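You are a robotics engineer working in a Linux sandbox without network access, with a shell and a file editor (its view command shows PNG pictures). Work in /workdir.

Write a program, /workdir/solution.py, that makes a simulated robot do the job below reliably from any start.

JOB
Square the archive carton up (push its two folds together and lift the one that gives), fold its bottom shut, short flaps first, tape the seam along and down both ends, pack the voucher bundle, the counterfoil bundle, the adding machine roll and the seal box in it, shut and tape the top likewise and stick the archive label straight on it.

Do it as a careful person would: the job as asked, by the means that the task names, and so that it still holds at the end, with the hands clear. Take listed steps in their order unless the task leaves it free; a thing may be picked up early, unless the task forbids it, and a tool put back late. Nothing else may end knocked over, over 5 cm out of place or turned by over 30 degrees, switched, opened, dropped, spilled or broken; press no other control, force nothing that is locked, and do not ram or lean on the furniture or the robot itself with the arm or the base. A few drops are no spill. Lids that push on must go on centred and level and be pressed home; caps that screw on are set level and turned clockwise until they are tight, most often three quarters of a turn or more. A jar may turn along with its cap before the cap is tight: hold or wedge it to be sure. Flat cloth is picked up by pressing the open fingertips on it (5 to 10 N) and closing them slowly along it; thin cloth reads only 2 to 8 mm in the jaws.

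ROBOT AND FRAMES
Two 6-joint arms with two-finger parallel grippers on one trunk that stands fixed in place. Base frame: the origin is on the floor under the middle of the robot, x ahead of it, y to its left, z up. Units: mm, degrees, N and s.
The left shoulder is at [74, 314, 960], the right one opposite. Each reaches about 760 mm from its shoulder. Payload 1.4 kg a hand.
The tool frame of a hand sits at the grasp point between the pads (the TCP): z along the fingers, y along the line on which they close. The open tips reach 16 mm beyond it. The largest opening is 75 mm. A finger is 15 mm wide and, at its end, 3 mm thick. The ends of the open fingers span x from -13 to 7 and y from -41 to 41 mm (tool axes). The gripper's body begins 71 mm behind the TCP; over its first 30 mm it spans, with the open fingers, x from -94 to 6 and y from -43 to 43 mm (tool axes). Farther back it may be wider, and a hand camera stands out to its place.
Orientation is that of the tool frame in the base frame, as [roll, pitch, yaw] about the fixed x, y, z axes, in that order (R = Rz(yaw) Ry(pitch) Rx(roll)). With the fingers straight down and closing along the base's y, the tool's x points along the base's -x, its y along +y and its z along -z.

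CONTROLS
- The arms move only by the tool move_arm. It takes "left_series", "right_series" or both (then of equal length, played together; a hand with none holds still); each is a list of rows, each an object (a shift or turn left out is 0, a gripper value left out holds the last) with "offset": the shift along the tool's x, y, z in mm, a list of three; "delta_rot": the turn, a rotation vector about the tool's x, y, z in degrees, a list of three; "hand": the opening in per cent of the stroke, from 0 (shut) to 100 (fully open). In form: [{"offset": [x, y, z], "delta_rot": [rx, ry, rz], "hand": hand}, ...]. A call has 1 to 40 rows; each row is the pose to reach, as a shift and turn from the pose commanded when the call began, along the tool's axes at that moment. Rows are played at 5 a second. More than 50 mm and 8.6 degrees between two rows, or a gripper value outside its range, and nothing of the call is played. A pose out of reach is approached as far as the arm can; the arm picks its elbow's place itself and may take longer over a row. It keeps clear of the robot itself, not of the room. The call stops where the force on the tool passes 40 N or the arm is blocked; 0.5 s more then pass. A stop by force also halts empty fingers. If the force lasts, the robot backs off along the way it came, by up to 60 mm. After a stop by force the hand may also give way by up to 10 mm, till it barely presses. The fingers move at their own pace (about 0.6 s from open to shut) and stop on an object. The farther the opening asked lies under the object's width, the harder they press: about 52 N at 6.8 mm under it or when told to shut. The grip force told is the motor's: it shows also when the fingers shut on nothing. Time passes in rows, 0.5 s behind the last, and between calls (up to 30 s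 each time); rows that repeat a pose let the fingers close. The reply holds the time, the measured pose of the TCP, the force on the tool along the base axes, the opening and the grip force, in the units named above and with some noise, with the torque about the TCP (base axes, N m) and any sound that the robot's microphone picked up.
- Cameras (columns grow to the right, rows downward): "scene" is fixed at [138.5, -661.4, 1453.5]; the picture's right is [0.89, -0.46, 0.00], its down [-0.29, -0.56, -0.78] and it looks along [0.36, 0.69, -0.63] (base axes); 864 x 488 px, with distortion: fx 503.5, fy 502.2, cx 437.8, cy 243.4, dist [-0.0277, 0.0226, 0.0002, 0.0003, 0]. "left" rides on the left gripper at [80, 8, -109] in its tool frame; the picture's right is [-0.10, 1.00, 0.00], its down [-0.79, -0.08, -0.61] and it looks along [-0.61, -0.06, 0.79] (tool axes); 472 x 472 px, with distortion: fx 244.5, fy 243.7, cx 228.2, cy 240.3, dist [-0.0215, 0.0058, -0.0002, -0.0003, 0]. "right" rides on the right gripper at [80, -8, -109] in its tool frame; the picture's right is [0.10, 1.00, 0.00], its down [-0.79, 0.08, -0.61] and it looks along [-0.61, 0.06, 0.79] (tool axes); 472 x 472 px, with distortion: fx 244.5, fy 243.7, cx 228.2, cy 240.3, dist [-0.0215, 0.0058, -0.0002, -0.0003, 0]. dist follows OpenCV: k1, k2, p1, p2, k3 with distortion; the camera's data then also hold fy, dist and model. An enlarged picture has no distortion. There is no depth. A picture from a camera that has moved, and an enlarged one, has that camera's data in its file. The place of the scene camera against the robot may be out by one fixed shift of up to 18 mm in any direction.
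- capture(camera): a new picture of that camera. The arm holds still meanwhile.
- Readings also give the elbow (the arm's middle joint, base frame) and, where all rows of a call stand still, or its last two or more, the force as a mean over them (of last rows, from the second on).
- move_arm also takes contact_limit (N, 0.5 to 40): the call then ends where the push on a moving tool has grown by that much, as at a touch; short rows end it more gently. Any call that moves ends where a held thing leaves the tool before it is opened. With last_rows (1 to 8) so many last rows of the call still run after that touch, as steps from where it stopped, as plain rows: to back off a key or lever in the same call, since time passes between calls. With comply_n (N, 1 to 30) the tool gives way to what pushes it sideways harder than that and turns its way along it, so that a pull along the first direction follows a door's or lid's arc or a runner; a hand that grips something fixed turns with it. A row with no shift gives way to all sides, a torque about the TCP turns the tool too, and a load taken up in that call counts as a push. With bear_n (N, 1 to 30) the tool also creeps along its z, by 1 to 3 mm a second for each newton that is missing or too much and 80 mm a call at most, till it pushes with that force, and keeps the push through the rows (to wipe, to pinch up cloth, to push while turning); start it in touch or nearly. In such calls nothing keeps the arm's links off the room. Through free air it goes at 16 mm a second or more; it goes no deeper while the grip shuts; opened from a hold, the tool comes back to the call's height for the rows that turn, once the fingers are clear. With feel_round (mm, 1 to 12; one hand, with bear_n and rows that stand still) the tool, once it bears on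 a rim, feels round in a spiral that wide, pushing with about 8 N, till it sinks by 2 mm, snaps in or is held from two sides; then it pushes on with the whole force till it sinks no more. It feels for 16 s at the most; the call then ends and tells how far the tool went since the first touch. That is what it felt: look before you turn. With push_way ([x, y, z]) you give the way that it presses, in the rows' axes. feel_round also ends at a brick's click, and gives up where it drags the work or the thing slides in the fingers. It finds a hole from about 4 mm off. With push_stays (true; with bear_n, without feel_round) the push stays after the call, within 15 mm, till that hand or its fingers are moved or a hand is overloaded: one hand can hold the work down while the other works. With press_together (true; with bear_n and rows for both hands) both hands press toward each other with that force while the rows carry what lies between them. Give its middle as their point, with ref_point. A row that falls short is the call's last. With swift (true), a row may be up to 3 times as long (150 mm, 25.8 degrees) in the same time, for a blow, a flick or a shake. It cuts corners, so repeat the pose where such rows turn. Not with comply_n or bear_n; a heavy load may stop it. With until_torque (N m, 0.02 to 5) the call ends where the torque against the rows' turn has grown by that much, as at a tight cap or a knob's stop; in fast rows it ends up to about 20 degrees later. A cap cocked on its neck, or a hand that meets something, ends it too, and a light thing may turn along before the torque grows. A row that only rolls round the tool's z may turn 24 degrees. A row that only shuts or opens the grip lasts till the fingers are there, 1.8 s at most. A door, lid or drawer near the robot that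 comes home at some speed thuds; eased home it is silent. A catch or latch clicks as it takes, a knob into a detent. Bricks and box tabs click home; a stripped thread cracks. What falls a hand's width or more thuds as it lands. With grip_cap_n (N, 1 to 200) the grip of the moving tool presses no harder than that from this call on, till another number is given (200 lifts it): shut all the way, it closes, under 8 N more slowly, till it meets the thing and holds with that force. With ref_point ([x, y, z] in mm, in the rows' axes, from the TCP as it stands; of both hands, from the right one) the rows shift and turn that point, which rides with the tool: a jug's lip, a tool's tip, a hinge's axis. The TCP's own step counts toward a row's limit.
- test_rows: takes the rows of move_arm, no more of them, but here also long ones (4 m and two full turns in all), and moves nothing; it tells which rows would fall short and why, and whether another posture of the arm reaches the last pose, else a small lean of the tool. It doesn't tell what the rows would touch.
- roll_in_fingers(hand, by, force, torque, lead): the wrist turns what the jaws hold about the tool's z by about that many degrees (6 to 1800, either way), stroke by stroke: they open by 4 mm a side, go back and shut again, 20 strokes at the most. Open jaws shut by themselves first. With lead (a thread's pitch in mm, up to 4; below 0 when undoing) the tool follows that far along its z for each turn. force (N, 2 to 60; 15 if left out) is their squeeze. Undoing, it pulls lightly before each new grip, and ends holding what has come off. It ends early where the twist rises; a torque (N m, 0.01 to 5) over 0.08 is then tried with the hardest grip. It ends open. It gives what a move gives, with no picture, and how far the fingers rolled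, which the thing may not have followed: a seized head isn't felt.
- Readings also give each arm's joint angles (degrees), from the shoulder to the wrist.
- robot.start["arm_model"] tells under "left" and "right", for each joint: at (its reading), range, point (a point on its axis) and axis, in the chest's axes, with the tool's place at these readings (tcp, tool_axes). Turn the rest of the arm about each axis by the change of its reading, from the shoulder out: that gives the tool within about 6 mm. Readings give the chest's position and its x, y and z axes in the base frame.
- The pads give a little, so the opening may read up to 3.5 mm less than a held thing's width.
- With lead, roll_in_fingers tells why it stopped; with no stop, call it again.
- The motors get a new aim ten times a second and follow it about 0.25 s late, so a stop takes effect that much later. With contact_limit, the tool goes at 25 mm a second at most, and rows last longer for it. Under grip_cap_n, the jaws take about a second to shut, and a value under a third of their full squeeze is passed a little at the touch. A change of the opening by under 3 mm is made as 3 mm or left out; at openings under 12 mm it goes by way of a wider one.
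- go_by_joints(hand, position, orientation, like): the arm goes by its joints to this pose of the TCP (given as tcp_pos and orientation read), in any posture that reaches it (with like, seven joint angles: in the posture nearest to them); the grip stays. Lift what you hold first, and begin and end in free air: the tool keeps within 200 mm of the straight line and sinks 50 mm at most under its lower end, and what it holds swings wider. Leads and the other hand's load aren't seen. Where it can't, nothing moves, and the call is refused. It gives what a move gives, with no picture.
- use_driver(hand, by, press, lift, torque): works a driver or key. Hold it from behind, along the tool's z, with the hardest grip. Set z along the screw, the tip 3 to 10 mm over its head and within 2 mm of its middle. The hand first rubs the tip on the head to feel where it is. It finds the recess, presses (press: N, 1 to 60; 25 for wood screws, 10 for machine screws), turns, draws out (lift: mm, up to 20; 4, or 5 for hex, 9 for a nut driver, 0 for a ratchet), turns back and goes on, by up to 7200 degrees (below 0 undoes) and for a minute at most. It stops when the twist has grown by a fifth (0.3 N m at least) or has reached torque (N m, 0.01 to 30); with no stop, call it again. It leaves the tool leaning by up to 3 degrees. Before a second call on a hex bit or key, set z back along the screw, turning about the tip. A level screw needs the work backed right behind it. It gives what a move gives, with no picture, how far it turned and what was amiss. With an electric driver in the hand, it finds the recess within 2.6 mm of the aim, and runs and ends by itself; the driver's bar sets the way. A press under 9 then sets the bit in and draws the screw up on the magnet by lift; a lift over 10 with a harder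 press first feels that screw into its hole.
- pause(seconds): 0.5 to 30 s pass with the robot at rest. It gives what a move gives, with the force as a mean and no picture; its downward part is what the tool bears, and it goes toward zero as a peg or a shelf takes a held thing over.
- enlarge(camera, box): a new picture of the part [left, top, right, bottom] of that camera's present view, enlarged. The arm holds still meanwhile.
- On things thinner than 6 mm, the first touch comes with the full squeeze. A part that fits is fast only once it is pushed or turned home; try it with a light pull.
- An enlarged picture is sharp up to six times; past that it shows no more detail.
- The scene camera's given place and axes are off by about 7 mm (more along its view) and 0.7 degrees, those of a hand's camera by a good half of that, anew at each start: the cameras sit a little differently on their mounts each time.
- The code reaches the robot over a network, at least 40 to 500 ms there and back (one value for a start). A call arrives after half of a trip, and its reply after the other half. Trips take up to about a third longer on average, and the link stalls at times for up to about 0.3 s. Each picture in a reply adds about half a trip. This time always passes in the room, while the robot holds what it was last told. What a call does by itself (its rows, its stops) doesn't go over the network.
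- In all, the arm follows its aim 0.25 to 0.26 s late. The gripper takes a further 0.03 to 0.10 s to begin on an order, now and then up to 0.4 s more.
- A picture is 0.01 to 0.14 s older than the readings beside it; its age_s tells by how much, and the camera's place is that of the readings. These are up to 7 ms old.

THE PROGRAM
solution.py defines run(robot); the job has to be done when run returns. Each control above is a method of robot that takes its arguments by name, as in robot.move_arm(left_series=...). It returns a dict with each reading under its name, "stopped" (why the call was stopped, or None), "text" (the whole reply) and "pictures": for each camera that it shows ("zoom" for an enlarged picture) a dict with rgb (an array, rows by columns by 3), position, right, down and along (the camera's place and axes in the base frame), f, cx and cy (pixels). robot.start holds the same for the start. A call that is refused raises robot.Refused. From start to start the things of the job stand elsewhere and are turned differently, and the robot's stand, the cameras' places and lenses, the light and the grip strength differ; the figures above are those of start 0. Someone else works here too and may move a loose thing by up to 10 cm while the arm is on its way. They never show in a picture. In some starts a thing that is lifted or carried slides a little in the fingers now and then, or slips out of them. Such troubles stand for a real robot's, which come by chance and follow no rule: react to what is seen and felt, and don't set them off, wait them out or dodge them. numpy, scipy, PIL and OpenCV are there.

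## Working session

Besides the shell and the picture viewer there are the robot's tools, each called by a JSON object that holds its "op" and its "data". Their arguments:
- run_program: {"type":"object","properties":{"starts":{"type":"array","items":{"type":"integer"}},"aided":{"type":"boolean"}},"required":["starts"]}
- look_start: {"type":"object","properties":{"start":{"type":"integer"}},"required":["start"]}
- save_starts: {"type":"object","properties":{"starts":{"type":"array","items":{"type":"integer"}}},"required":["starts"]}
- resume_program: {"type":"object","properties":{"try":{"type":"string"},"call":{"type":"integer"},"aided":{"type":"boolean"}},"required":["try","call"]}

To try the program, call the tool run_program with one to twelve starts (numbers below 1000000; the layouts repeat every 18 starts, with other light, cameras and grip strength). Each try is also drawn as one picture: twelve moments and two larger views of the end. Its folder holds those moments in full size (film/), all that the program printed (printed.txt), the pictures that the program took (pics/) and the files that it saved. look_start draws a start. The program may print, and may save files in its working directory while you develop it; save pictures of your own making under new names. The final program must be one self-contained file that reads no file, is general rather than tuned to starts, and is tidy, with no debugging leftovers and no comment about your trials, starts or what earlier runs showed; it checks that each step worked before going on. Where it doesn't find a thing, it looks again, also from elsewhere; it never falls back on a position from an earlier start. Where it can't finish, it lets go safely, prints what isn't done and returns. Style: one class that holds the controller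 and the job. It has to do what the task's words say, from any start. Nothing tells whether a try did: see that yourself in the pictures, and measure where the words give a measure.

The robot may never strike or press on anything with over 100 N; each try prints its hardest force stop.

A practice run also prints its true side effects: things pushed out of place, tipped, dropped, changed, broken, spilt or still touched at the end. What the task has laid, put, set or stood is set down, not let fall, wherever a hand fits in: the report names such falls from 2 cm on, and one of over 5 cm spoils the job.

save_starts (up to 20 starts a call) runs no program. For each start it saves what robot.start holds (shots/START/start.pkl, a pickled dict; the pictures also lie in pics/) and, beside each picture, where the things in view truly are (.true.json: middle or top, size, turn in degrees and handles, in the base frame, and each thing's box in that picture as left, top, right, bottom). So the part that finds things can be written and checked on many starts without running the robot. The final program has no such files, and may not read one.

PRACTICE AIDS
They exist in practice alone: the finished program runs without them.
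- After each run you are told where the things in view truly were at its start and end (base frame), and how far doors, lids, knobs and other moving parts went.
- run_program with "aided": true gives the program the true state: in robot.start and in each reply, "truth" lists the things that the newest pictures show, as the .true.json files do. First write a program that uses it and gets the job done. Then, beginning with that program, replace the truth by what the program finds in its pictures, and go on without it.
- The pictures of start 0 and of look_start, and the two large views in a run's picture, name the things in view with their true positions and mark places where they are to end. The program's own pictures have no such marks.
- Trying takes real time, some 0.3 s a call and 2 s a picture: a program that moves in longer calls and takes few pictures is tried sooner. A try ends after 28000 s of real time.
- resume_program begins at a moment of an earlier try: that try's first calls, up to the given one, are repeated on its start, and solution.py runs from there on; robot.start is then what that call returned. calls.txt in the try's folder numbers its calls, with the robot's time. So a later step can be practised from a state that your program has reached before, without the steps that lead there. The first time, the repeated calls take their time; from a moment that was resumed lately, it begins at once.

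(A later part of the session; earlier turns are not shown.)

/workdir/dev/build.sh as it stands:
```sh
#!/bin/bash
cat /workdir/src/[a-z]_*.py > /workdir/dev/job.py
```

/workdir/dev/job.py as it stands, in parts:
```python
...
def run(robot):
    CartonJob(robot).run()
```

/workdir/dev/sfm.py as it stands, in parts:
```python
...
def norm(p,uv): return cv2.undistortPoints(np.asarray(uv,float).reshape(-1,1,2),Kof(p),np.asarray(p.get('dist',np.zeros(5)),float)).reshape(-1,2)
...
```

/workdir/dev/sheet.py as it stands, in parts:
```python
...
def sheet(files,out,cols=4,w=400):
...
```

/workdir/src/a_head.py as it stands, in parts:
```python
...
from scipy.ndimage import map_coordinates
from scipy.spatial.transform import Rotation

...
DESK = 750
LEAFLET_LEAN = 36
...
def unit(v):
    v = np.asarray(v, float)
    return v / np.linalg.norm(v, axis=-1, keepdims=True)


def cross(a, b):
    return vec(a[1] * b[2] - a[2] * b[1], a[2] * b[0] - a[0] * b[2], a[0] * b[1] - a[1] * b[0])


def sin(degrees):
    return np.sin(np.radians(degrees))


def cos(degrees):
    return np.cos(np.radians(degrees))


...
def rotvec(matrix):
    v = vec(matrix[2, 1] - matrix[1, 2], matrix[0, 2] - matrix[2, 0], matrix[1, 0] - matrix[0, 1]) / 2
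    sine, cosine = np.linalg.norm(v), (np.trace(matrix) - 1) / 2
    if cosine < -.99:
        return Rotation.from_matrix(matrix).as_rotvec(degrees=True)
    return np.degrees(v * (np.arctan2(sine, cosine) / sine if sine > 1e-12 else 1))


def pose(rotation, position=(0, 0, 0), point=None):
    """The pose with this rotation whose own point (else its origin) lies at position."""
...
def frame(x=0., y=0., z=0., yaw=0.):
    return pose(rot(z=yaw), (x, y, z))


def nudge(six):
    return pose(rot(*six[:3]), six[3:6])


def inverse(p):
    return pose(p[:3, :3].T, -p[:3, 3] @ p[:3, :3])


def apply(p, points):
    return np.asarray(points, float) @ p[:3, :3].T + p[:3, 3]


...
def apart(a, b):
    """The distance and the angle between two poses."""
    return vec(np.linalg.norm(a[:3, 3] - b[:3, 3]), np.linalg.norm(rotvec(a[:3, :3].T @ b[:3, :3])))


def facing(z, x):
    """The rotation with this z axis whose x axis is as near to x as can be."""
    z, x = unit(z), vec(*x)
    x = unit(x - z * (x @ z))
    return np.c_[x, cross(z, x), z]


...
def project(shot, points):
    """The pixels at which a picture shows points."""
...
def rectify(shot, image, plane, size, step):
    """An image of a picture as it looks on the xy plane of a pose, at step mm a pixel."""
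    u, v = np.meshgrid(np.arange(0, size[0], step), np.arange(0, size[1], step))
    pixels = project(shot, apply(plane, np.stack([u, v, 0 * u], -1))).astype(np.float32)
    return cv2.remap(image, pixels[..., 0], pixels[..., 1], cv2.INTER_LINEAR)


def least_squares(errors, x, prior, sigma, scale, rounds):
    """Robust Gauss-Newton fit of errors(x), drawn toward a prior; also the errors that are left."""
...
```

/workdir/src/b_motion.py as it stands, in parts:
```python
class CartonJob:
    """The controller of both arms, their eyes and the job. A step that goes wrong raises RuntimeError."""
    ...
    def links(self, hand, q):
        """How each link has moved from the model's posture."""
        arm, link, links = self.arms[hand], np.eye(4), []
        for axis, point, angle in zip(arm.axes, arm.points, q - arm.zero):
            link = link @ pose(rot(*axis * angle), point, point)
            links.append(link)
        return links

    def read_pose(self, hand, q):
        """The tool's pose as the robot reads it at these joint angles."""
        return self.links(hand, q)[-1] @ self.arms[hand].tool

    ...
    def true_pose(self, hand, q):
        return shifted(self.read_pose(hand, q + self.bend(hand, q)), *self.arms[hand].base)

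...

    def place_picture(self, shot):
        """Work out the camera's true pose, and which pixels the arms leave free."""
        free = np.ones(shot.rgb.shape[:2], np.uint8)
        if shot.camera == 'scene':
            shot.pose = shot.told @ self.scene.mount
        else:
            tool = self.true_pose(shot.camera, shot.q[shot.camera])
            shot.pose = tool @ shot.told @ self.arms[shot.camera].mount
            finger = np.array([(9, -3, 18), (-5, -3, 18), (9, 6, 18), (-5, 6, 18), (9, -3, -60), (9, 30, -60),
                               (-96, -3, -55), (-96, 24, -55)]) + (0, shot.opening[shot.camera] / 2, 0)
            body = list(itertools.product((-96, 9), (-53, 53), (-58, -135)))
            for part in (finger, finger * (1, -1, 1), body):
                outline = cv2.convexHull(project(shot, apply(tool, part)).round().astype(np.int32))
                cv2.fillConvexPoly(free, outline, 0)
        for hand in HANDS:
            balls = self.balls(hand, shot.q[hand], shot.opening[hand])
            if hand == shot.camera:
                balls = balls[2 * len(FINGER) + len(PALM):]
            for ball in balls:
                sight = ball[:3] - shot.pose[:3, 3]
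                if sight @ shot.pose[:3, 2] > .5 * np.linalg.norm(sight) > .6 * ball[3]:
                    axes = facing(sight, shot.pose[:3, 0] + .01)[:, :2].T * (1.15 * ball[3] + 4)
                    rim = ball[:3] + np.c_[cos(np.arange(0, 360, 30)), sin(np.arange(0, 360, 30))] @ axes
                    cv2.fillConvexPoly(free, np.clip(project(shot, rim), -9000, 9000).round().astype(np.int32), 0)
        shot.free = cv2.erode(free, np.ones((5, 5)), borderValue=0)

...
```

```bash
cd /workdir
cat dev/sfm.py dev/ba2.py; cat dev/vis.py
```

```text
import numpy as np, cv2, pickle, sys, itertools
from scipy.optimize import least_squares
from scipy.sparse import lil_matrix
from base import *
def camT(p): 
    R=np.c_[p['right'],p['down'],p['along']]; u,_,vt=np.linalg.svd(R); return T(u@vt,p['position'])
def Kof(p): return np.array([[p['f'],0,p['cx']],[0,p.get('fy',p['f']),p['cy']],[0,0,1.]])
def norm(p,uv): return cv2.undistortPoints(np.asarray(uv,float).reshape(-1,1,2),Kof(p),np.asarray(p.get('dist',np.zeros(5)),float)).reshape(-1,2)
def proj(p,C,X):
    I=inv(C); return cv2.projectPoints(np.asarray(X,float).reshape(-1,1,3),cv2.Rodrigues(I[:3,:3])[0],I[:3,3].copy(),Kof(p),np.asarray(p.get('dist',np.zeros(5)),float))[0].reshape(-1,2)
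def handmask(shots):
    A=np.array([s['rgb'].astype(float).max(2) for s in shots]); m=(np.percentile(A,75,axis=0)<75)
    m[:205]=False; m[400:]=True
    m=cv2.morphologyEx(m.astype(np.uint8),cv2.MORPH_CLOSE,np.ones((9,9)))
    return cv2.dilate(m,np.ones((9,9)))==0
def feats(p,mask):
    g=cv2.cvtColor(p['rgb'],cv2.COLOR_RGB2GRAY); g=(255*(g/255.)**0.7).astype(np.uint8)
    sift=cv2.SIFT_create(contrastThreshold=0.012,enable_precise_upscale=True)
    af=cv2.AffineFeature_create(sift,2,0)
    k,d=af.detectAndCompute(g,None if mask is None else mask.astype(np.uint8)*255)
    d=np.sqrt(d/d.sum(1,keepdims=True)).astype(np.float32)
    return np.array([x.pt for x in k]),d
def tri(Cs,xs):
    A=np.zeros((3,3)); b=np.zeros(3)
    for C,x in zip(Cs,xs):
        d=unit(C[:3,:3]@np.r_[x,1]); P=np.eye(3)-np.outer(d,d); A+=P; b+=P@C[:3,3]
    return np.linalg.solve(A+1e-9*np.eye(3),b)
if __name__=='__main__':
    run=sys.argv[1]
    S=pickle.load(open(f'/workdir/runs/{run}/shots.pkl','rb'))
    masks={h:handmask([s for s in S if s['cam']==h]) for h in SIDES}; masks['scene']=None
    F=[feats(s,masks[s['cam']]) for s in S]; print([len(f[0]) for f in F])
    N=[norm(s,f[0]) for s,f in zip(S,F)]; C0=[camT(s) for s in S]
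    pairs=[]
    for i,j in itertools.combinations(range(len(S)),2):
        D=F[i][1]@F[j][1].T; b=D.argmax(1); a=np.arange(len(b))
        ok=(D.argmax(0)[b]==a)&(D[a,b]>0.93); a=a[ok]; b=b[ok]
        if len(a)<15: continue
        d1=np.c_[N[i][a],np.ones(len(a))]@C0[i][:3,:3].T; d2=np.c_[N[j][b],np.ones(len(a))]@C0[j][:3,:3].T
        d1/=np.linalg.norm(d1,axis=1)[:,None]; d2/=np.linalg.norm(d2,axis=1)[:,None]
        X1=C0[i][:3,3]+d1*((790-C0[i][2,3])/d1[:,2])[:,None]; X2=C0[j][:3,3]+d2*((790-C0[j][2,3])/d2[:,2])[:,None]
        ok=(np.linalg.norm(X1-X2,axis=1)<200)&(d1[:,2]<-.1)&(d2[:,2]<-.1); a=a[ok]; b=b[ok]
        if len(a)<15: continue
        E,m=cv2.findEssentialMat(N[i][a],N[j][b],np.eye(3),cv2.RANSAC,0.999,0.8/244)
        if m is None: continue
        m=m.ravel()>0
        if m.sum()>=20: pairs.append((i,j,N[i][a[m]],N[j][b[m]]))
    print(len(pairs),np.bincount([p[0] for p in pairs]+[p[1] for p in pairs]))
    pickle.dump(pairs,open(f'/workdir/runs/{run}/pairs.pkl','wb'))
import re
src=open('ba.py').read().split('def f(x)')[0]; exec(src)
st=pickle.load(open(f'/workdir/runs/{run}/state.pkl','rb')); arm=st[0]['arm']
np.set_printoptions(suppress=True,linewidth=170,precision=2)
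Rf,tf=pickle.load(open(f'/workdir/runs/{run}/cams.pkl','rb'))
def tau(a,q):
    G=a.frames(q); P=lambda i,p:G[i][:3,:3]@p+G[i][:3,3]
    ms=[(1,(a.pt[1]+a.pt[2])/2,1.5),(2,(a.pt[2]+a.pt[3])/2,1.0),(3,(a.pt[3]+a.pt[4])/2,.45),(4,a.pt[5],.4),(5,a.pt[5]+a.M[:3,2]*50,.7)]
    t=np.zeros(6)
    for i in range(6):
        for l,p,m in ms:
            if l>=i: t[i]+=np.cross((P(l,p)-P(i,a.pt[i]))/1000,[0,0,-9.81*m])@(G[i][:3,:3]@a.ax[i])
    return t
for s in S:
    h=s['cam']
    if h!='scene':
        s['tau']=tau(arm[h],s['q'][h]); s['fk']=arm[h].fk(s['q'][h]); s['mount']=inv(s['read'][h])@camT(s)
        s['last']=np.sign(s['q'][h]-st[s['n']-2]['q'][h])
print('fk vs read',np.array([gap(s['fk'],s['read'][s['cam']]) for s in S[1:]]).max(0))
print(np.array([s['tau'] for s in S[1:8]]))
def small(v): return T(rv(v[:3]),v[3:])
def run_model(terms):
    m=6*(len(terms)+1)
    def model(x):
        out=[]
        for s,C in zip(S,C0):
            h=s['cam']
            if h=='scene': out.append(C@small(x[:6])); continue
            y=x[6:6+m] if h=='left' else x[6+m:]; q=s['q'][h].copy(); dq=0; B=np.eye(4); Tl=np.eye(4)
            for k,tm in enumerate(terms):
                v=y[6+6*k:12+6*k]
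                if tm=='off': dq=dq+v
                if tm=='flex': dq=dq+v*s['tau']
                if tm=='play': dq=dq+v*np.tanh(s['tau']/.1)
                if tm=='last': dq=dq+v*s['last']
                if tm=='gain': dq=dq+v*np.radians(q-[0,30,70,60,90,0])
                if tm=='base': B=T(np.eye(3),arm[h].pt[1])@small(v)@T(np.eye(3),-arm[h].pt[1])
            out.append(B@arm[h].fk(q+dq)@inv(s['fk'])@s['read'][h]@s['mount']@small(y[:6]))
        out=np.array(out); return out[:,:3,:3],out[:,:3,3]
    sig={'off':[2]*6,'flex':[1]*6,'play':[1]*6,'last':[1]*6,'gain':[1]*6,'base':[.5,.5,.5,3,3,3]}
    one=np.r_[[.4]*3,[3]*3,np.concatenate([sig[t] for t in terms])]; sg=np.r_[[.7]*3,[10]*3,one,one]
    x=solve(lambda x:(epi(*model(x)),x/sg),np.zeros(len(sg)),[10,2],3)
    print(terms); print('scene',x[:6]); print(x[6:].reshape(-1,6))
    R,t=model(x)
    # align the free solution
    D=np.array([logr(Rf[k]@R[k].T) for k in range(n)]); mu=t[1:].mean(0)
    Ra=rv(D[1:].mean(0)); tt=(t-mu)@Ra.T; sc=((tf[1:]-tf[1:].mean(0))*tt[1:]).sum()/(tt[1:]**2).sum(); E=(tf-tf[1:].mean(0))/sc-tt
    print('rms rot',(D[1:]-D[1:].mean(0)).std(0),'pos',E[1:].std(0),sc)
    return R,t
for terms in (['off'],['off','flex'],['off','flex','play'],['off','flex','last'],['off','flex','gain'],['off','flex','base']): R,t=run_model(terms)
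import numpy as np, cv2
from kin import *
from scipy.ndimage import map_coordinates
def unit(v):
    v=np.asarray(v,float); return v/np.linalg.norm(v)
def camT(p):
    R=np.c_[p['right'],p['down'],p['along']]; u,_,vt=np.linalg.svd(R); return T(u@vt,p['position'])
def proj(p,X):
    C=p['C']; Y=(np.asarray(X,float).reshape(-1,3)-C[:3,3])@C[:3,:3]; z=np.maximum(Y[:,2],1e-3); x=np.clip(Y[:,0]/z,-3,3); y=np.clip(Y[:,1]/z,-3,3)
    k1,k2,p1,p2,_=p.get('dist',np.zeros(5)); r=x*x+y*y; g=1+k1*r+k2*r*r
    return np.c_[p['cx']+p['f']*(x*g+2*p1*x*y+p2*(r+2*x*x)),p['cy']+p.get('fy',p['f'])*(y*g+p1*(r+2*y*y)+2*p2*x*y)]
def rays(p,uv):
    K=np.array([[p['f'],0,p['cx']],[0,p.get('fy',p['f']),p['cy']],[0,0,1.]])
    n=cv2.undistortPoints(np.asarray(uv,float).reshape(-1,1,2),K,np.asarray(p.get('dist',np.zeros(5)),float)).reshape(-1,2)
    d=np.c_[n,np.ones(len(n))]@p['C'][:3,:3].T; return d/np.linalg.norm(d,axis=1)[:,None]
def onz(p,uv,z):
    d=rays(p,uv); o=p['C'][:3,3]; return o+d*((z-o[2])/d[:,2])[:,None]
def tri(obs):
    A=np.zeros((3,3)); b=np.zeros(3)
    for p,uv in obs:
        d=rays(p,uv)[0]; P=np.eye(3)-np.outer(d,d); A+=P; b+=P@p['C'][:3,3]
    X=np.linalg.solve(A,b); return X,[np.linalg.norm(proj(p,X)[0]-uv).round(1) for p,uv in obs]
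def ortho(p,O,U,V,res=1.):
    """picture of the plane patch O + a U + b V"""
    nu,nv=int(np.linalg.norm(U)/res),int(np.linalg.norm(V)/res)
    a,b=np.meshgrid(np.arange(nu)*res,np.arange(nv)*res)
    X=np.asarray(O,float)+a[...,None]*unit(U)+b[...,None]*unit(V); uv=proj(p,X).reshape(nv,nu,2).astype(np.float32)
    return cv2.remap(p['rgb'],uv[...,0],uv[...,1],cv2.INTER_CUBIC)
def draw(p,polys,k=2,closed=True,col=(255,0,255)):
    im=cv2.resize(p['rgb'],None,fx=k,fy=k,interpolation=cv2.INTER_CUBIC)
    for P_ in polys:
        P_=np.asarray(P_,float).reshape(-1,3)
        X=np.concatenate([np.linspace(P_[i],P_[(i+1)%len(P_)],30) for i in range(len(P_))]); ok=((X-p['C'][:3,3])@p['C'][:3,2])>20
        for u in proj(p,X)[ok]:
            if abs(u).max()<2000: cv2.circle(im,(int(round(u[0]*k+(k-1)/2)),int(round(u[1]*k+(k-1)/2))),1 if len(P_)>1 else 3,col,-1)
    return im
def show(ims,cols=2,out='/workdir/sheet.png',w=None):
    if w: ims=[cv2.resize(i,(w,int(i.shape[0]*w/i.shape[1])),interpolation=cv2.INTER_AREA) for i in ims]
    H=max(i.shape[0] for i in ims); W=max(i.shape[1] for i in ims)
    ims=[np.pad(i,((0,H-i.shape[0]),(0,W-i.shape[1]),(0,0))) for i in ims]
    while len(ims)%cols: ims.append(ims[0]*0)
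    cv2.imwrite(out,np.vstack([np.hstack(ims[i:i+cols]) for i in range(0,len(ims),cols)])[:,:,::-1])
def fit_edges(views,model,x,sig,ranges=(8,4,2.5),step=6):
    """model(x): array n,2,3 of segments with the bright side on the left seen from above"""
    x=np.array(x,float); x0=x.copy(); S0=model(x); ts=[(i,t) for i,s in enumerate(S0) for t in np.linspace(.1,.9,max(2,int(np.linalg.norm(s[1]-s[0])/step)))]
    I=np.array([a for a,_ in ts]); t=np.array([b for _,b in ts])[:,None]
    def pts(x,dt=0): S=model(x); return S[I,0]*(1-t-dt)+S[I,1]*(t+dt)
    for rg in ranges:
        obs=[]
        for p in views:
            g=cv2.GaussianBlur(p['rgb'].astype(np.float32).mean(2),(0,0),.7); u=proj(p,pts(x)); d=proj(p,pts(x,.01))-u; d/=np.linalg.norm(d,axis=1)[:,None]+1e-9; n=np.c_[d[:,1],-d[:,0]]
            ok=(u[:,0]>10)&(u[:,0]<g.shape[1]-10)&(u[:,1]>10)&(u[:,1]<(g.shape[0]-10 if p['cam']=='scene' else 210))
            k=np.arange(-rg,rg+.01,.25); q=u[:,None]+n[:,None]*k[None,:,None]
            pr=map_coordinates(g,[q[...,1],q[...,0]],order=1); gr=np.gradient(pr,axis=1)*4; gr=cv2.GaussianBlur(gr,(9,1),2); b=gr.argmax(1); ok&=(gr.max(1)>10)&(b>0)&(b<len(k)-1)
            obs.append((ok,u+n*k[b][:,None],n))
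        def res(x):
            X=pts(x); return np.concatenate([((proj(p,X)-e)*n).sum(1)[ok] for p,(ok,e,n) in zip(views,obs)])
        for it in range(4):
            r=res(x); w=1/(1+(r/(rg/4))**2); J=np.array([(res(x+1e-3*e)-r)/1e-3 for e in np.eye(len(x))]).T
            x=x-np.linalg.solve((J*w[:,None]).T@J+np.diag(1/np.array(sig)**2),J.T@(w*r)+(x-x0)/np.array(sig)**2)
    return x,len(r),np.median(abs(r))
def grid(p,M,u,v,w,ur,vr,res=.4,step=20):
    """ortho picture in frame M: axes u, v (indices), third coordinate w; with a labelled grid"""
    k=3-u-v; O=np.zeros(3); O[u]=ur[0]; O[v]=vr[0]; O[k]=w
    im=ortho(p,M[:3,:3]@O+M[:3,3],M[:3,u]*(ur[1]-ur[0]),M[:3,v]*(vr[1]-vr[0]),res)
    im=(255*(im/255.)**.7).astype(np.uint8); ov=im.copy()
    su,sv=np.sign(ur[1]-ur[0]),np.sign(vr[1]-vr[0])
    for a in range(-1000,1300,step):
        x=int((a-ur[0])*su/res); y=int((a-vr[0])*sv/res)
        cv2.line(ov,(x,0),(x,9999),(0,255,255),1); cv2.line(ov,(0,y),(9999,y),(0,255,255),1)
    im=cv2.addWeighted(im,.75,ov,.25,0)
    for a in range(-1000,1300,step):
        x=int((a-ur[0])*su/res); y=int((a-vr[0])*sv/res)
        cv2.putText(im,str(a),(x+2,11),0,.38,(255,255,0),1); cv2.putText(im,str(a),(0,y-2),0,.38,(255,255,0),1)
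    return im
```

```bash
cd /workdir
cat > src/c_calibration.py <<'E'

    # ------------------------------------------------------------------ calibration

    @staticmethod
    def features(shot, plane, size):
        """Features of a plane in a picture: their places on it, their rays and their descriptors."""
        step = 1.2
        grey = cv2.cvtColor(shot.rgb, cv2.COLOR_RGB2GRAY).astype(np.float32)
        view, free = (rectify(shot, image, plane, size, step) for image in (grey, shot.free))
        free = cv2.erode(free, np.ones((9, 9)))
        if free.sum() < 3000:
            return None
        view = 255 * np.clip(view / np.percentile(view[free > 0], 98), 0, 1) ** .8
        sift = cv2.SIFT_create(1500, contrastThreshold=.02, enable_precise_upscale=True)
        points, descriptors = sift.detectAndCompute(view.astype(np.uint8), free)
        if len(points) < 20:
            return None
        places = np.array([point.pt for point in points]) * step
        local = apply(inverse(shot.pose) @ plane, np.c_[places, np.zeros(len(places))])
        return SimpleNamespace(places=places, rays=local / local[:, 2:],
                               descriptors=np.sqrt(descriptors / descriptors.sum(1, keepdims=True)))

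    def match(self, shots, plane, size, reach, flat):
        """Rows (picture, ray, other picture, ray) for features that lie within reach of each other on a plane."""
        found, rows = [self.features(shot, plane, size) for shot in shots], []
        for (i, a), (j, b) in itertools.combinations(enumerate(found), 2):
            if a is None or b is None or shots[i].camera == shots[j].camera == 'scene':
                continue
            likeness = a.descriptors @ b.descriptors.T * (cdist(a.places, b.places) < reach)
            best, (second, first) = likeness.argmax(1), np.sort(likeness, axis=1)[:, -2:].T
            good = (likeness.argmax(0)[best] == np.arange(len(best))) & (first > .88) & (1 - first < .7 * (1 - second))
            if flat and good.sum() >= 12:
                inliers = cv2.findHomography(a.places[good], b.places[best[good]], cv2.RANSAC, 2.5)[1]
                good[good] = inliers.ravel() > 0
            if good.sum() >= (12 if flat else 3):
                ends = [np.c_[np.full(good.sum(), k), rays] for k, rays in ((i, a.rays[good]), (j, b.rays[best[good]]))]
                rows.append(np.hstack(ends[::-1] if shots[j].camera == 'scene' else ends)[:60])
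        return np.vstack(rows + [np.zeros((0, 8))])

    def calibrate(self, shots):
        """Find how far the arms and the cameras truly are from their readings, from what the pictures share."""
        leaflet = pose(facing((-cos(LEAFLET_LEAN), 0, sin(LEAFLET_LEAN)), (0, -1, 0)), (745, -70, 883))
        sigma = np.r_[([1, 1, 1, 3, 3, 3] + [8] * 3 + [.4] * 3 + [3] * 3 + [.3]) * 2, [.7] * 3, [10] * 3, 1, 5, 60]

        def settle(x):
            for arm, values in zip(self.arms.values(), x[:32].reshape(2, 16)):
                arm.offsets, arm.base, arm.mount, arm.flex = values[:6], values[6:9], nudge(values[9:15]), 1 + values[15]
            self.scene.mount = nudge(x[32:38])
            return np.array([self.camera_pose(shot) for shot in shots]), leaflet @ nudge([*x[38:40], 0, 0, 0, x[40]])

        def sights(cameras, rows):
            return [(cameras[k, :3, 3], np.einsum('nij,nj->ni', cameras[k, :3, :3], unit(rays)))
                    for k, rays in ((rows[:, c].astype(int), rows[:, c + 1:c + 4]) for c in (0, 4))]

        def errors(x):
            cameras, plane = settle(x)
            (a, u), (b, v) = sights(cameras, on_leaflet)
            spots = a + u * ((plane[:3, 3] - a) @ plane[:3, 2] / (u @ plane[:3, 2]))[:, None]
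            misses = (unit(spots - b) - v).ravel()
            (a, u), (b, v) = sights(cameras, on_desk)
            base = unit(b - a)
            spans = np.hypot(*(np.linalg.norm(np.cross(base, ray), axis=1) for ray in (u, v)))
            return 244 * np.r_[misses, 1.4 * (np.cross(u, v) * base).sum(1) / spans]

        x, on_desk = np.zeros(len(sigma)), np.zeros((0, 8))
        for reach, scales in ((200, (30, 8, 2)), (15, (1.5, .7))):
            plane = settle(x)[1]
            for shot in shots:
                self.place_picture(shot)
            on_leaflet = self.match(shots, plane @ frame(-420, -230), (840, 460), reach, True)
            if reach < 100:
                on_desk = self.match(shots, frame(230, -650, DESK + 25), (520, 1150), 70, False)
            for scale in scales:
                x, left = least_squares(errors, x, 0 * x, sigma * 4, scale, 3)
        settle(x)
        self.debug = (x, left, on_leaflet, on_desk, settle(x)[1])
        for shot in shots:
            self.place_picture(shot)
E
python3 - <<'E'
s=open('/workdir/src/a_head.py').read()
s=s.replace("from scipy.spatial.transform","from scipy.spatial.distance import cdist\nfrom scipy.spatial.transform")
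open('/workdir/src/a_head.py','w').write(s)
s=open('/workdir/src/b_motion.py').read()
s=s.replace('''    def place_picture(self, shot):
        """Work out the camera's true pose, and which pixels the arms leave free."""
        free = np.ones(shot.rgb.shape[:2], np.uint8)
        if shot.camera == 'scene':
            shot.pose = shot.told @ self.scene.mount
        else:
            tool = self.true_pose(shot.camera, shot.q[shot.camera])
            shot.pose = tool @ shot.told @ self.arms[shot.camera].mount
''','''    def camera_pose(self, shot):
        if shot.camera == 'scene':
            return shot.told @ self.scene.mount
        return self.true_pose(shot.camera, shot.q[shot.camera]) @ shot.told @ self.arms[shot.camera].mount

    def place_picture(self, shot):
        """Work out the camera's true pose, and which pixels the arms leave free."""
        shot.pose, free = self.camera_pose(shot), np.ones(shot.rgb.shape[:2], np.uint8)
        if shot.camera != 'scene':
            tool = self.true_pose(shot.camera, shot.q[shot.camera])
''')
open('/workdir/src/b_motion.py','w').write(s)
E
cat > dev/off.py <<'E'
"""offline helpers"""
import sys,glob; sys.path.insert(0,'/workdir/dev')
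from wrap import *
SURV={int(f.split('start')[1]):f for f in glob.glob('/workdir/runs/07[34]_start*')}
class NoRobot:
    start=None
def load(run):
    if isinstance(run,int): run=SURV[run]
    elif not run.startswith('/'): run='/workdir/runs/'+run
    c=CartonJob.__new__(CartonJob); h=pickle.load(open(run+'/state.pkl','rb')); c.__dict__.update(h[max(h)]); c.hist=h
    return c,pickle.load(open(run+'/shots.pkl','rb'))
def show(ims,cols=2,out='/workdir/sheet.png',w=None):
    if w: ims=[cv2.resize(i,(w,int(i.shape[0]*w/i.shape[1])),interpolation=cv2.INTER_AREA) for i in ims]
    ims=[np.dstack([i]*3) if i.ndim==2 else i for i in ims]
    H=max(i.shape[0] for i in ims); W=max(i.shape[1] for i in ims)
    ims=[np.pad(i,((0,H-i.shape[0]),(0,W-i.shape[1]),(0,0))) for i in ims]
    while len(ims)%cols: ims.append(ims[0]*0)
    cv2.imwrite(out,np.vstack([np.hstack(ims[i:i+cols]) for i in range(0,len(ims),cols)])[:,:,::-1].astype(np.uint8))
def draw(shot,pts,k=1,col=(255,0,255),im=None,gamma=.7):
    if im is None: im=cv2.resize((255*(shot.rgb/255.)**gamma).astype(np.uint8),None,fx=k,fy=k,interpolation=cv2.INTER_CUBIC)
    for u in project(shot,np.reshape(pts,(-1,3))):
        if abs(u).max()<2000: cv2.circle(im,(int(round(u[0]*k+(k-1)/2)),int(round(u[1]*k+(k-1)/2))),1,col,-1)
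    return im
E
cat > dev/tcal.py <<'E'
from off import *
for k in map(int,sys.argv[1:]):
    c,S=load(k); S=S[1:]; t=time.time(); c.calibrate(S); x,r,L,D,P=c.debug
    n=3*len(L); rl=np.linalg.norm(r[:n].reshape(-1,3),axis=1); rd=abs(r[n:])
    print(k,'t %.0f'%(time.time()-t),'leaf',len(L),'med %.2f'%np.median(rl),'desk',len(D),'med %.2f in1 %.2f'%(np.median(rd),(rd<1).mean()),'cnt',np.bincount(L[:,[0,4]].astype(int).ravel(),minlength=len(S)))
    print('  ',x[:16].round(1),'\n  ',x[16:32].round(1),'\n  ',x[32:].round(1))
    pickle.dump((c,S),open(f'/tmp/cal{k}.pkl','wb'))
E
bash dev/build.sh; cd dev; python3 tcal.py 16 3
```

```text
16 t 11 leaf 7625 med 0.36 desk 2899 med 0.64 in1 0.64 cnt [ 847  976  848  583  957  910  904  958  728  782  974 1005  970  822  728  798  971  426   63    0]
   [ 0.8 -0.3 -0.1  2.3 -1.9  2.  11.8  5.7 -3.6  0.6  0.1 -0.1 -0.8  2.6 -1.9  0.5] 
   [ -1.2  -0.1  -0.4  -1.9  -1.6  -0.7 -15.1  -2.9   5.8  -0.1   1.6  -2.4  -9.8  -3.3   3.9   1.4] 
   [-0.8 -0.   0.6  1.8 -5.   6.1  4.3 -1.  20.7]
3 t 11 leaf 7942 med 0.43 desk 2922 med 0.79 in1 0.56 cnt [922 953 858 349 986 790 975 956 769 837 955 942 999 834 782 841 981 916  40 199]
   [ 0.5 -0.7 -0.6  0.9 -0.2  1.7  6.8  0.7 -2.9 -0.2 -2.8  4.  10.  -0.9  0.7  1. ] 
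   [ 0.5 -0.6 -0.1 -1.6  2.1  4.3 -6.2 -2.3 -0.2 -0.4  1.  -1.6 -4.1  3.6 -3.3  0.3] 
   [-0.1 -0.7  1.1 -0.3 -4.6  1.3  4.9 -0.8 56. ]
```

```bash
cd /workdir/dev; (python3 tcal.py 0 1 4 5 7 > /tmp/a.txt &) ; python3 tcal.py 8 9 13 14 15 > /tmp/b.txt; sleep 3; grep -h leaf /tmp/a.txt /tmp/b.txt | cut -c1-170
cat > free.py <<'E'
from off import *
def sights(cameras, rows):
    return [(cameras[k, :3, 3], np.einsum('nij,nj->ni', cameras[k, :3, :3], unit(rays))) for k, rays in ((rows[:, c].astype(int), rows[:, c + 1:c + 4]) for c in (0, 4))]
out={}
for k in map(int,sys.argv[1:]):
    c,S=pickle.load(open(f'/tmp/cal{k}.pkl','rb')); x,r,L,D,P=c.debug; n=len(S); C0=np.array([s.pose for s in S]); sc=[i for i,s in enumerate(S) if s.camera=='scene']
    L=L[::2]
    def cams(x):
        y=x[3:].reshape(n,6).copy(); y[sc]=y[sc[0]]; return np.array([C@nudge(v) for C,v in zip(C0,y)])
    def err(x):
        cameras=cams(x); plane=P@nudge([*x[:2],0,0,0,x[2]])
        (a, u), (b, v) = sights(cameras, L)
        spots = a + u * ((plane[:3, 3] - a) @ plane[:3, 2] / (u @ plane[:3, 2]))[:, None]
        misses = (unit(spots - b) - v).ravel()
        (a, u), (b, v) = sights(cameras, D); base = unit(b - a)
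        spans = np.hypot(*(np.linalg.norm(np.cross(base, ray), axis=1) for ray in (u, v)))
        return 244 * np.r_[misses, 1.4 * (np.cross(u, v) * base).sum(1) / spans]
    x=np.zeros(3+6*n); x,r=least_squares(err,x,0*x,np.r_[1,1,5,[.5,.5,.5,3,3,3]*n],.5,6)
    m=3*len(L); print(k,'med %.2f %.2f'%(np.median(np.linalg.norm(r[:m].reshape(-1,3),axis=1)),np.median(abs(r[m:]))),'rms',np.sqrt((x[3:].reshape(n,6)**2).mean(0)).round(2).tolist())
    pickle.dump((cams(x),P@nudge([*x[:2],0,0,0,x[2]])),open(f'/tmp/free{k}.pkl','wb'))
E
(python3 free.py 0 1 3 4 5 7 > /tmp/a.txt &); python3 free.py 8 9 13 14 15 16; sleep 4; cat /tmp/a.txt
```

```text
8 t 19 leaf 7578 med 0.47 desk 3272 med 0.67 in1 0.61 cnt [ 845 1006  383  856  757  931  950  985  723  735  954  980  912  932  731  744  945  648  127   12]
9 t 20 leaf 7884 med 0.35 desk 2736 med 0.72 in1 0.59 cnt [ 979  980  449  769  820  991  968  979  742  759  980  978  911 1007  743  735  966  952   60    0]
13 t 21 leaf 7928 med 0.34 desk 3649 med 0.61 in1 0.65 cnt [ 855 1017  539  843  801  978  962  985  767  794  969  965  925  963  765  807  985  857   79    0]
14 t 21 leaf 7565 med 0.40 desk 3512 med 0.45 in1 0.70 cnt [ 773 1005  574  882  705  957  905 1021  706  774  796  972  839  943  692  757  941  768  120    0]
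15 t 20 leaf 7725 med 0.39 desk 3061 med 0.66 in1 0.62 cnt [ 972  977  741  212  965  802  995  958  750  791  992  943 1001  841  731  807  882  851    0  239]
8 med 0.29 0.45 rms [0.24, 0.19, 0.18, 1.55, 1.58, 0.69]
9 med 0.24 0.57 rms [0.2, 0.09, 0.15, 1.05, 1.41, 0.73]
13 med 0.22 0.38 rms [0.14, 0.11, 0.13, 1.34, 0.95, 0.93]
14 med 0.25 0.30 rms [0.15, 0.11, 0.1, 1.2, 1.01, 0.75]
15 med 0.24 0.49 rms [0.15, 0.15, 0.16, 1.49, 0.89, 0.82]
16 med 0.25 0.47 rms [0.19, 0.13, 0.17, 1.16, 1.17, 0.81]
0 med 0.23 0.53 rms [0.18, 0.13, 0.16, 1.33, 1.07, 0.78]
1 med 0.24 0.41 rms [0.17, 0.18, 0.12, 1.5, 0.83, 0.89]
3 med 0.30 0.58 rms [0.14, 0.13, 0.12, 1.34, 1.16, 0.86]
4 med 0.24 0.53 rms [0.18, 0.16, 0.18, 2.23, 0.81, 1.22]
5 med 0.26 0.57 rms [0.13, 0.08, 0.14, 1.06, 0.96, 0.74]
7 med 0.26 0.52 rms [0.14, 0.12, 0.14, 1.06, 0.84, 0.85]
 0.1  1.2 14.8 -0.7 20.4  4.3 -5.2 -2.2]
1 t 20 leaf 7832 med 0.40 desk 3229 med 0.66 in1 0.63 cnt [ 869  968  770  720  946  966 1008 1003  719  769  972 1026  975  872  728  762  986  445  160    0]
   [ 0.8 -0.7  0.   0.1 -1.3  1.8  7.6  7.5  1.5  0.1 -1.6  2.2  8.9 -3.5 -6.8  0.9] 
   [ -1.1  -0.5  -0.    2.   -1.5   0.9   2.9  -4.2  -0.4  -0.2   0.3  -0.4   3.2   0.8 -15.9   0.4] 
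   [  0.1   0.2   1.6 -13.4   7.8  -7.2   4.8  -2.2   2.4]
4 t 23 leaf 8435 med 0.43 desk 4321 med 0.84 in1 0.54 cnt [1001  992  948  683 1004 1020 1005 1005  806  825  995 1005 1010  970  809  813  990  977    0   12]
   [ -0.9  -0.2  -0.3  -3.3  -1.8  -4.7 -13.8   2.7   4.1  -0.3   4.   -4.9 -10.5  -2.2   4.1   1.7] 
   [ 0.8 -0.2  0.2 -1.5  0.3  0.6  2.5 -2.   1.8  0.2  1.5 -0.9 -6.1 -3.6 -0.5  1.1] 
   [ -0.6  -2.1   0.9  16.7   4.6   8.3   4.    0.5 -30.9]
5 t 21 leaf 6389 med 0.36 desk 3652 med 0.78 in1 0.56 cnt [814 908  72 559 450 816 870 929 637 691 719 893 540 915 659 688 814 741  63   0]
   [ 0.8  0.  -0.1 -1.9 -0.1 -0.8  1.1 -0.3  3.  -0.3  0.8 -1.2 -0.5 -4.2 -0.9  0.8] 
   [ 0.  -0.5 -0.6  0.2  1.9  1.  -1.2 -3.1 -4.9  0.1  0.1  0.6  0.9  1.3 -6.2  0.7] 
   [-0.8  0.3  0.9 -1.  -5.6  1.9  4.6 -0.5  9.9]
7 t 19 leaf 8710 med 0.35 desk 3652 med 0.72 in1 0.60 cnt [1017 1042  774  882 1023 1019 1037 1028  797  820 1011 1025 1014 1020  786  824 1039  974  288    0]
   [-0.2 -0.1  0.   1.5  0.7 -1.1 -4.7 -3.1  3.2  0.   0.6  0.1 -5.5  0.9 -9.8  0.9] 
   [  0.3   0.1  -0.1   3.6  -1.5   1.8   6.9  -4.4  -1.7  -0.5   1.7  -2.1  -7.6   3.1 -11.3   0.4] 
   [-0.6  1.1 -0.6 -3.2 10.9 -4.7  4.1 -0.8 14.3]
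```

```bash
cd /workdir/dev; cat > fit.py <<'E'
from off import *
np.set_printoptions(precision=2)
KS=[0,1,3,4,5,7,8,9,13,14,15,16]; data=[]
for k in KS:
    c,S=pickle.load(open(f'/tmp/cal{k}.pkl','rb')); F,P=pickle.load(open(f'/tmp/free{k}.pkl','rb')); V=[]
    for s,C in zip(S,F):
        if s.camera=='scene': continue
        h=s.camera; q=s.q[h]; a=c.arms[h]; links=c.links(h,q)
        centres=np.vstack([(a.points[1:4]+a.points[2:5])/2,a.points[5],a.points[5]+50*a.tool[:3,2]]); tau=np.zeros(6); mo=np.zeros(3); mass=0
        for i,m in ((5,.7),(4,.4),(3,.45),(2,1.),(1,1.5)):
            mo=mo+m*apply(links[i],centres[i-1]); mass+=m; tau[i]=cross((mo-mass*apply(links[i],a.points[i]))/1000,(0,0,-9.81))@(links[i][:3,:3]@a.axes[i])
        tool=links[-1]@a.tool; t6=cross(apply(tool,(40,0,-110))-apply(links[5],a.points[5]),(0,0,-9.81e-4))@(links[5][:3,:3]@a.axes[5]); tau[5]=t6
        M0=tool@s.told; J=[]
        def d(M): return np.r_[rotvec(M[:3,:3]@M0[:3,:3].T),M[:3,3]-M0[:3,3]]
        V.append(SimpleNamespace(h=h,q=q,tau=tau,told=s.told,C=C))
    data.append((c,V))
if __name__=='__main__':
  for h in HANDS: print('told spread',np.array([apart(v.told,[w for w in data[0][1] if w.h==h][0].told) for v in data[0][1] if v.h==h]).max(0))
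  print(np.array([v.tau for v in data[0][1] if v.h=='right']))
W=1/vec(.06,.06,.06,.5,.5,.5)
def basis(v,tm,prev):
    if tm=='off': return np.ones(6)
    if tm=='flex': return v.tau
    if tm=='play': return np.tanh(v.tau/.1)
    if tm=='sin': return sin(v.q-[0,30,90,0,90,0])
    if tm=='cos': return cos(v.q-[0,30,90,0,90,0])-.7
    if tm=='last': return np.sign(v.q-prev.q)
SIG={'off':[1,1,1,3,3,3],'flex':[.1,.1,.1,.6,.6,1],'play':[.3]*6,'sin':[.5]*6,'cos':[.5]*6,'last':[.2]*6}
def one(c,V,terms,base_rot=0.001):
    m=12+6*len(terms)
    def err(x):
        out=[]
        for i,v in enumerate(V):
            y=x[1:1+m] if v.h=='left' else x[1+m:1+2*m]; p=V[i-2] if i>1 else v
            dq=sum(y[12+6*j:18+6*j]*basis(v,tm,p) for j,tm in enumerate(terms))
            o=c.arms[v.h].points[0]; M=frame(*o)@nudge(y[6:12])@frame(*-o)@c.read_pose(v.h,v.q+dq)@v.told@nudge(y[:6])
            C=frame(400,0,1000)@nudge([*x[-2:],0,0,0,0])@frame(-400,0,-1000)@v.C; C[:3,3]=(C[:3,3]-(400,0,1000))*(1+x[0]/100)+(400,0,1000)
            out.append(np.r_[rotvec(M[:3,:3].T@C[:3,:3]),(C[:3,3]-M[:3,3])@M[:3,:3]]*W)
        return np.concatenate(out)
    s1=np.r_[[.4]*3,[3]*3,base_rot,base_rot,.001,[10]*3,np.concatenate([SIG[t] for t in terms])]; sg=np.r_[2,s1,s1,2,2]
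    x,r=least_squares(err,0*sg,0*sg,sg,5,3)
    J=np.array([(err(x+e*1e-3)-r)/1e-3*s for e,s in zip(np.eye(len(x)),sg)])
    ev=(r**2).sum()+((x/sg)**2).sum()+np.linalg.slogdet(J@J.T+np.eye(len(x)))[1]
    return x,r.reshape(-1,6)/W,ev
if __name__=='__main__':
  for terms,br in ((['off'],.001),(['off','flex'],.001),(['off','play'],.001),(['off','flex','play'],.001),(['off','flex','sin'],.001),(['off','flex','sin','cos'],.001),(['off','flex','last'],.001),(['off','flex'],.4)):
    R=[one(c,V,terms,br) for c,V in data[::2]]; r=np.vstack([a[1] for a in R]); X=np.vstack([a[0][1:-2].reshape(2,-1) for a in R])
    print(terms,br,'ev %.0f'%np.mean([a[2] for a in R]),'rms',r.std(0))
    print('   mean',X.mean(0)[[0,1,2,3,4,5]+list(range(18,X.shape[1]))]); print('   sd  ',X.std(0)[[0,1,2,3,4,5]+list(range(18,X.shape[1]))])
E
time python3 fit.py
```

```text
told spread [1.79 0.5 ]
told spread [1.69 0.17]
[[ 0.    3.12  5.2   0.84 -0.29 -0.04]
 [ 0.    9.59  4.24 -0.53  0.57  0.04]
 [ 0.    6.92  4.06 -0.55  0.56  0.  ]
 [ 0.    2.3   4.9  -0.11 -0.64  0.05]
 [ 0.    5.92  4.61  1.56  0.01  0.06]
 [ 0.    2.07  5.42  0.74  0.56  0.04]
 [ 0.    7.25  4.41 -0.41  0.55 -0.  ]
 [ 0.    8.06  5.14  0.17  0.   -0.  ]]
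['off'] 0.001 ev 881 rms [0.13 0.15 0.28 0.64 0.67 0.75]
   mean [-0.02  0.18  0.14  1.35  0.04 -1.9 ]
   sd   [0.24 0.25 0.18 1.76 2.23 4.35]
['off', 'flex'] 0.001 ev 422 rms [0.09 0.08 0.07 0.54 0.47 0.54]
   mean [-0.08  0.21  0.16  1.2  -0.84 -1.27  0.    0.06  0.12  0.45  0.67  0.23]
   sd   [0.24 0.25 0.18 1.88 2.27 4.4  0.   0.02 0.03 0.05 0.17 0.54]
['off', 'play'] 0.001 ev 478 rms [0.08 0.09 0.12 0.59 0.61 0.65]
   mean [-0.09  0.21  0.16  1.23 -0.61 -0.85  0.    0.03  0.01  0.27  0.22  0.19]
   sd   [0.24 0.26 0.18 1.89 2.27 4.42 0.   0.02 0.04 0.04 0.09 0.09]
['off', 'flex', 'play'] 0.001 ev 411 rms [0.07 0.08 0.07 0.57 0.44 0.53]
   mean [-0.11  0.21  0.16  1.2  -0.98 -1.1   0.    0.05  0.    0.29  0.48  0.01  0.    0.02  0.02  0.18  0.14 -0.01]
   sd   [0.24 0.26 0.18 1.95 2.28 4.42 0.   0.02 0.04 0.07 0.14 0.12 0.   0.03 0.03 0.06 0.14 0.09]
['off', 'flex', 'sin'] 0.001 ev 442 rms [0.07 0.07 0.07 0.54 0.42 0.56]
   mean [-0.08  0.22  0.16  1.25 -0.96 -1.45  0.    0.09  0.07  0.51  0.58  0.24 -0.03 -0.24  0.07  0.11 -0.06 -0.02]
   sd   [0.24 0.25 0.18 1.9  2.34 4.45 0.   0.02 0.04 0.09 0.29 0.53 0.04 0.13 0.13 0.1  0.18 0.04]
['off', 'flex', 'sin', 'cos'] 0.001 ev 434 rms [0.05 0.06 0.04 0.5  0.44 0.53]
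   mean [-0.1   0.22  0.16  1.23 -0.78 -1.21  0.    0.06  0.04  0.41  0.55  0.29 -0.03 -0.06 -0.03  0.06 -0.07 -0.03 -0.01  0.08 -0.02  0.58 -0.13  0.09]
   sd   [0.24 0.24 0.17 1.86 2.34 4.45 0.   0.02 0.04 0.08 0.2  0.53 0.04 0.12 0.09 0.11 0.16 0.03 0.17 0.2  0.25 0.25 0.17 0.06]
['off', 'flex', 'last'] 0.001 ev 421 rms [0.06 0.06 0.05 0.54 0.49 0.54]
   mean [-0.08  0.21  0.16  1.21 -0.42 -1.23  0.    0.05  0.05  0.46  0.61  0.56 -0.05 -0.02 -0.08 -0.08 -0.04  0.  ]
   sd   [0.24 0.25 0.18 1.84 2.3  4.42 0.   0.01 0.05 0.03 0.16 0.49 0.03 0.03 0.05 0.04 0.07 0.04]
['off', 'flex'] 0.4 ev 415 rms [0.08 0.08 0.07 0.5  0.47 0.54]
   mean [-0.08  0.21  0.16  1.2  -0.83 -1.24  0.    0.06  0.12  0.45  0.67  0.14]
   sd   [0.24 0.24 0.17 1.88 2.28 4.37 0.   0.01 0.03 0.03 0.11 0.39]
real	0m35.726s
user	0m37.291s
sys	0m0.128s
```

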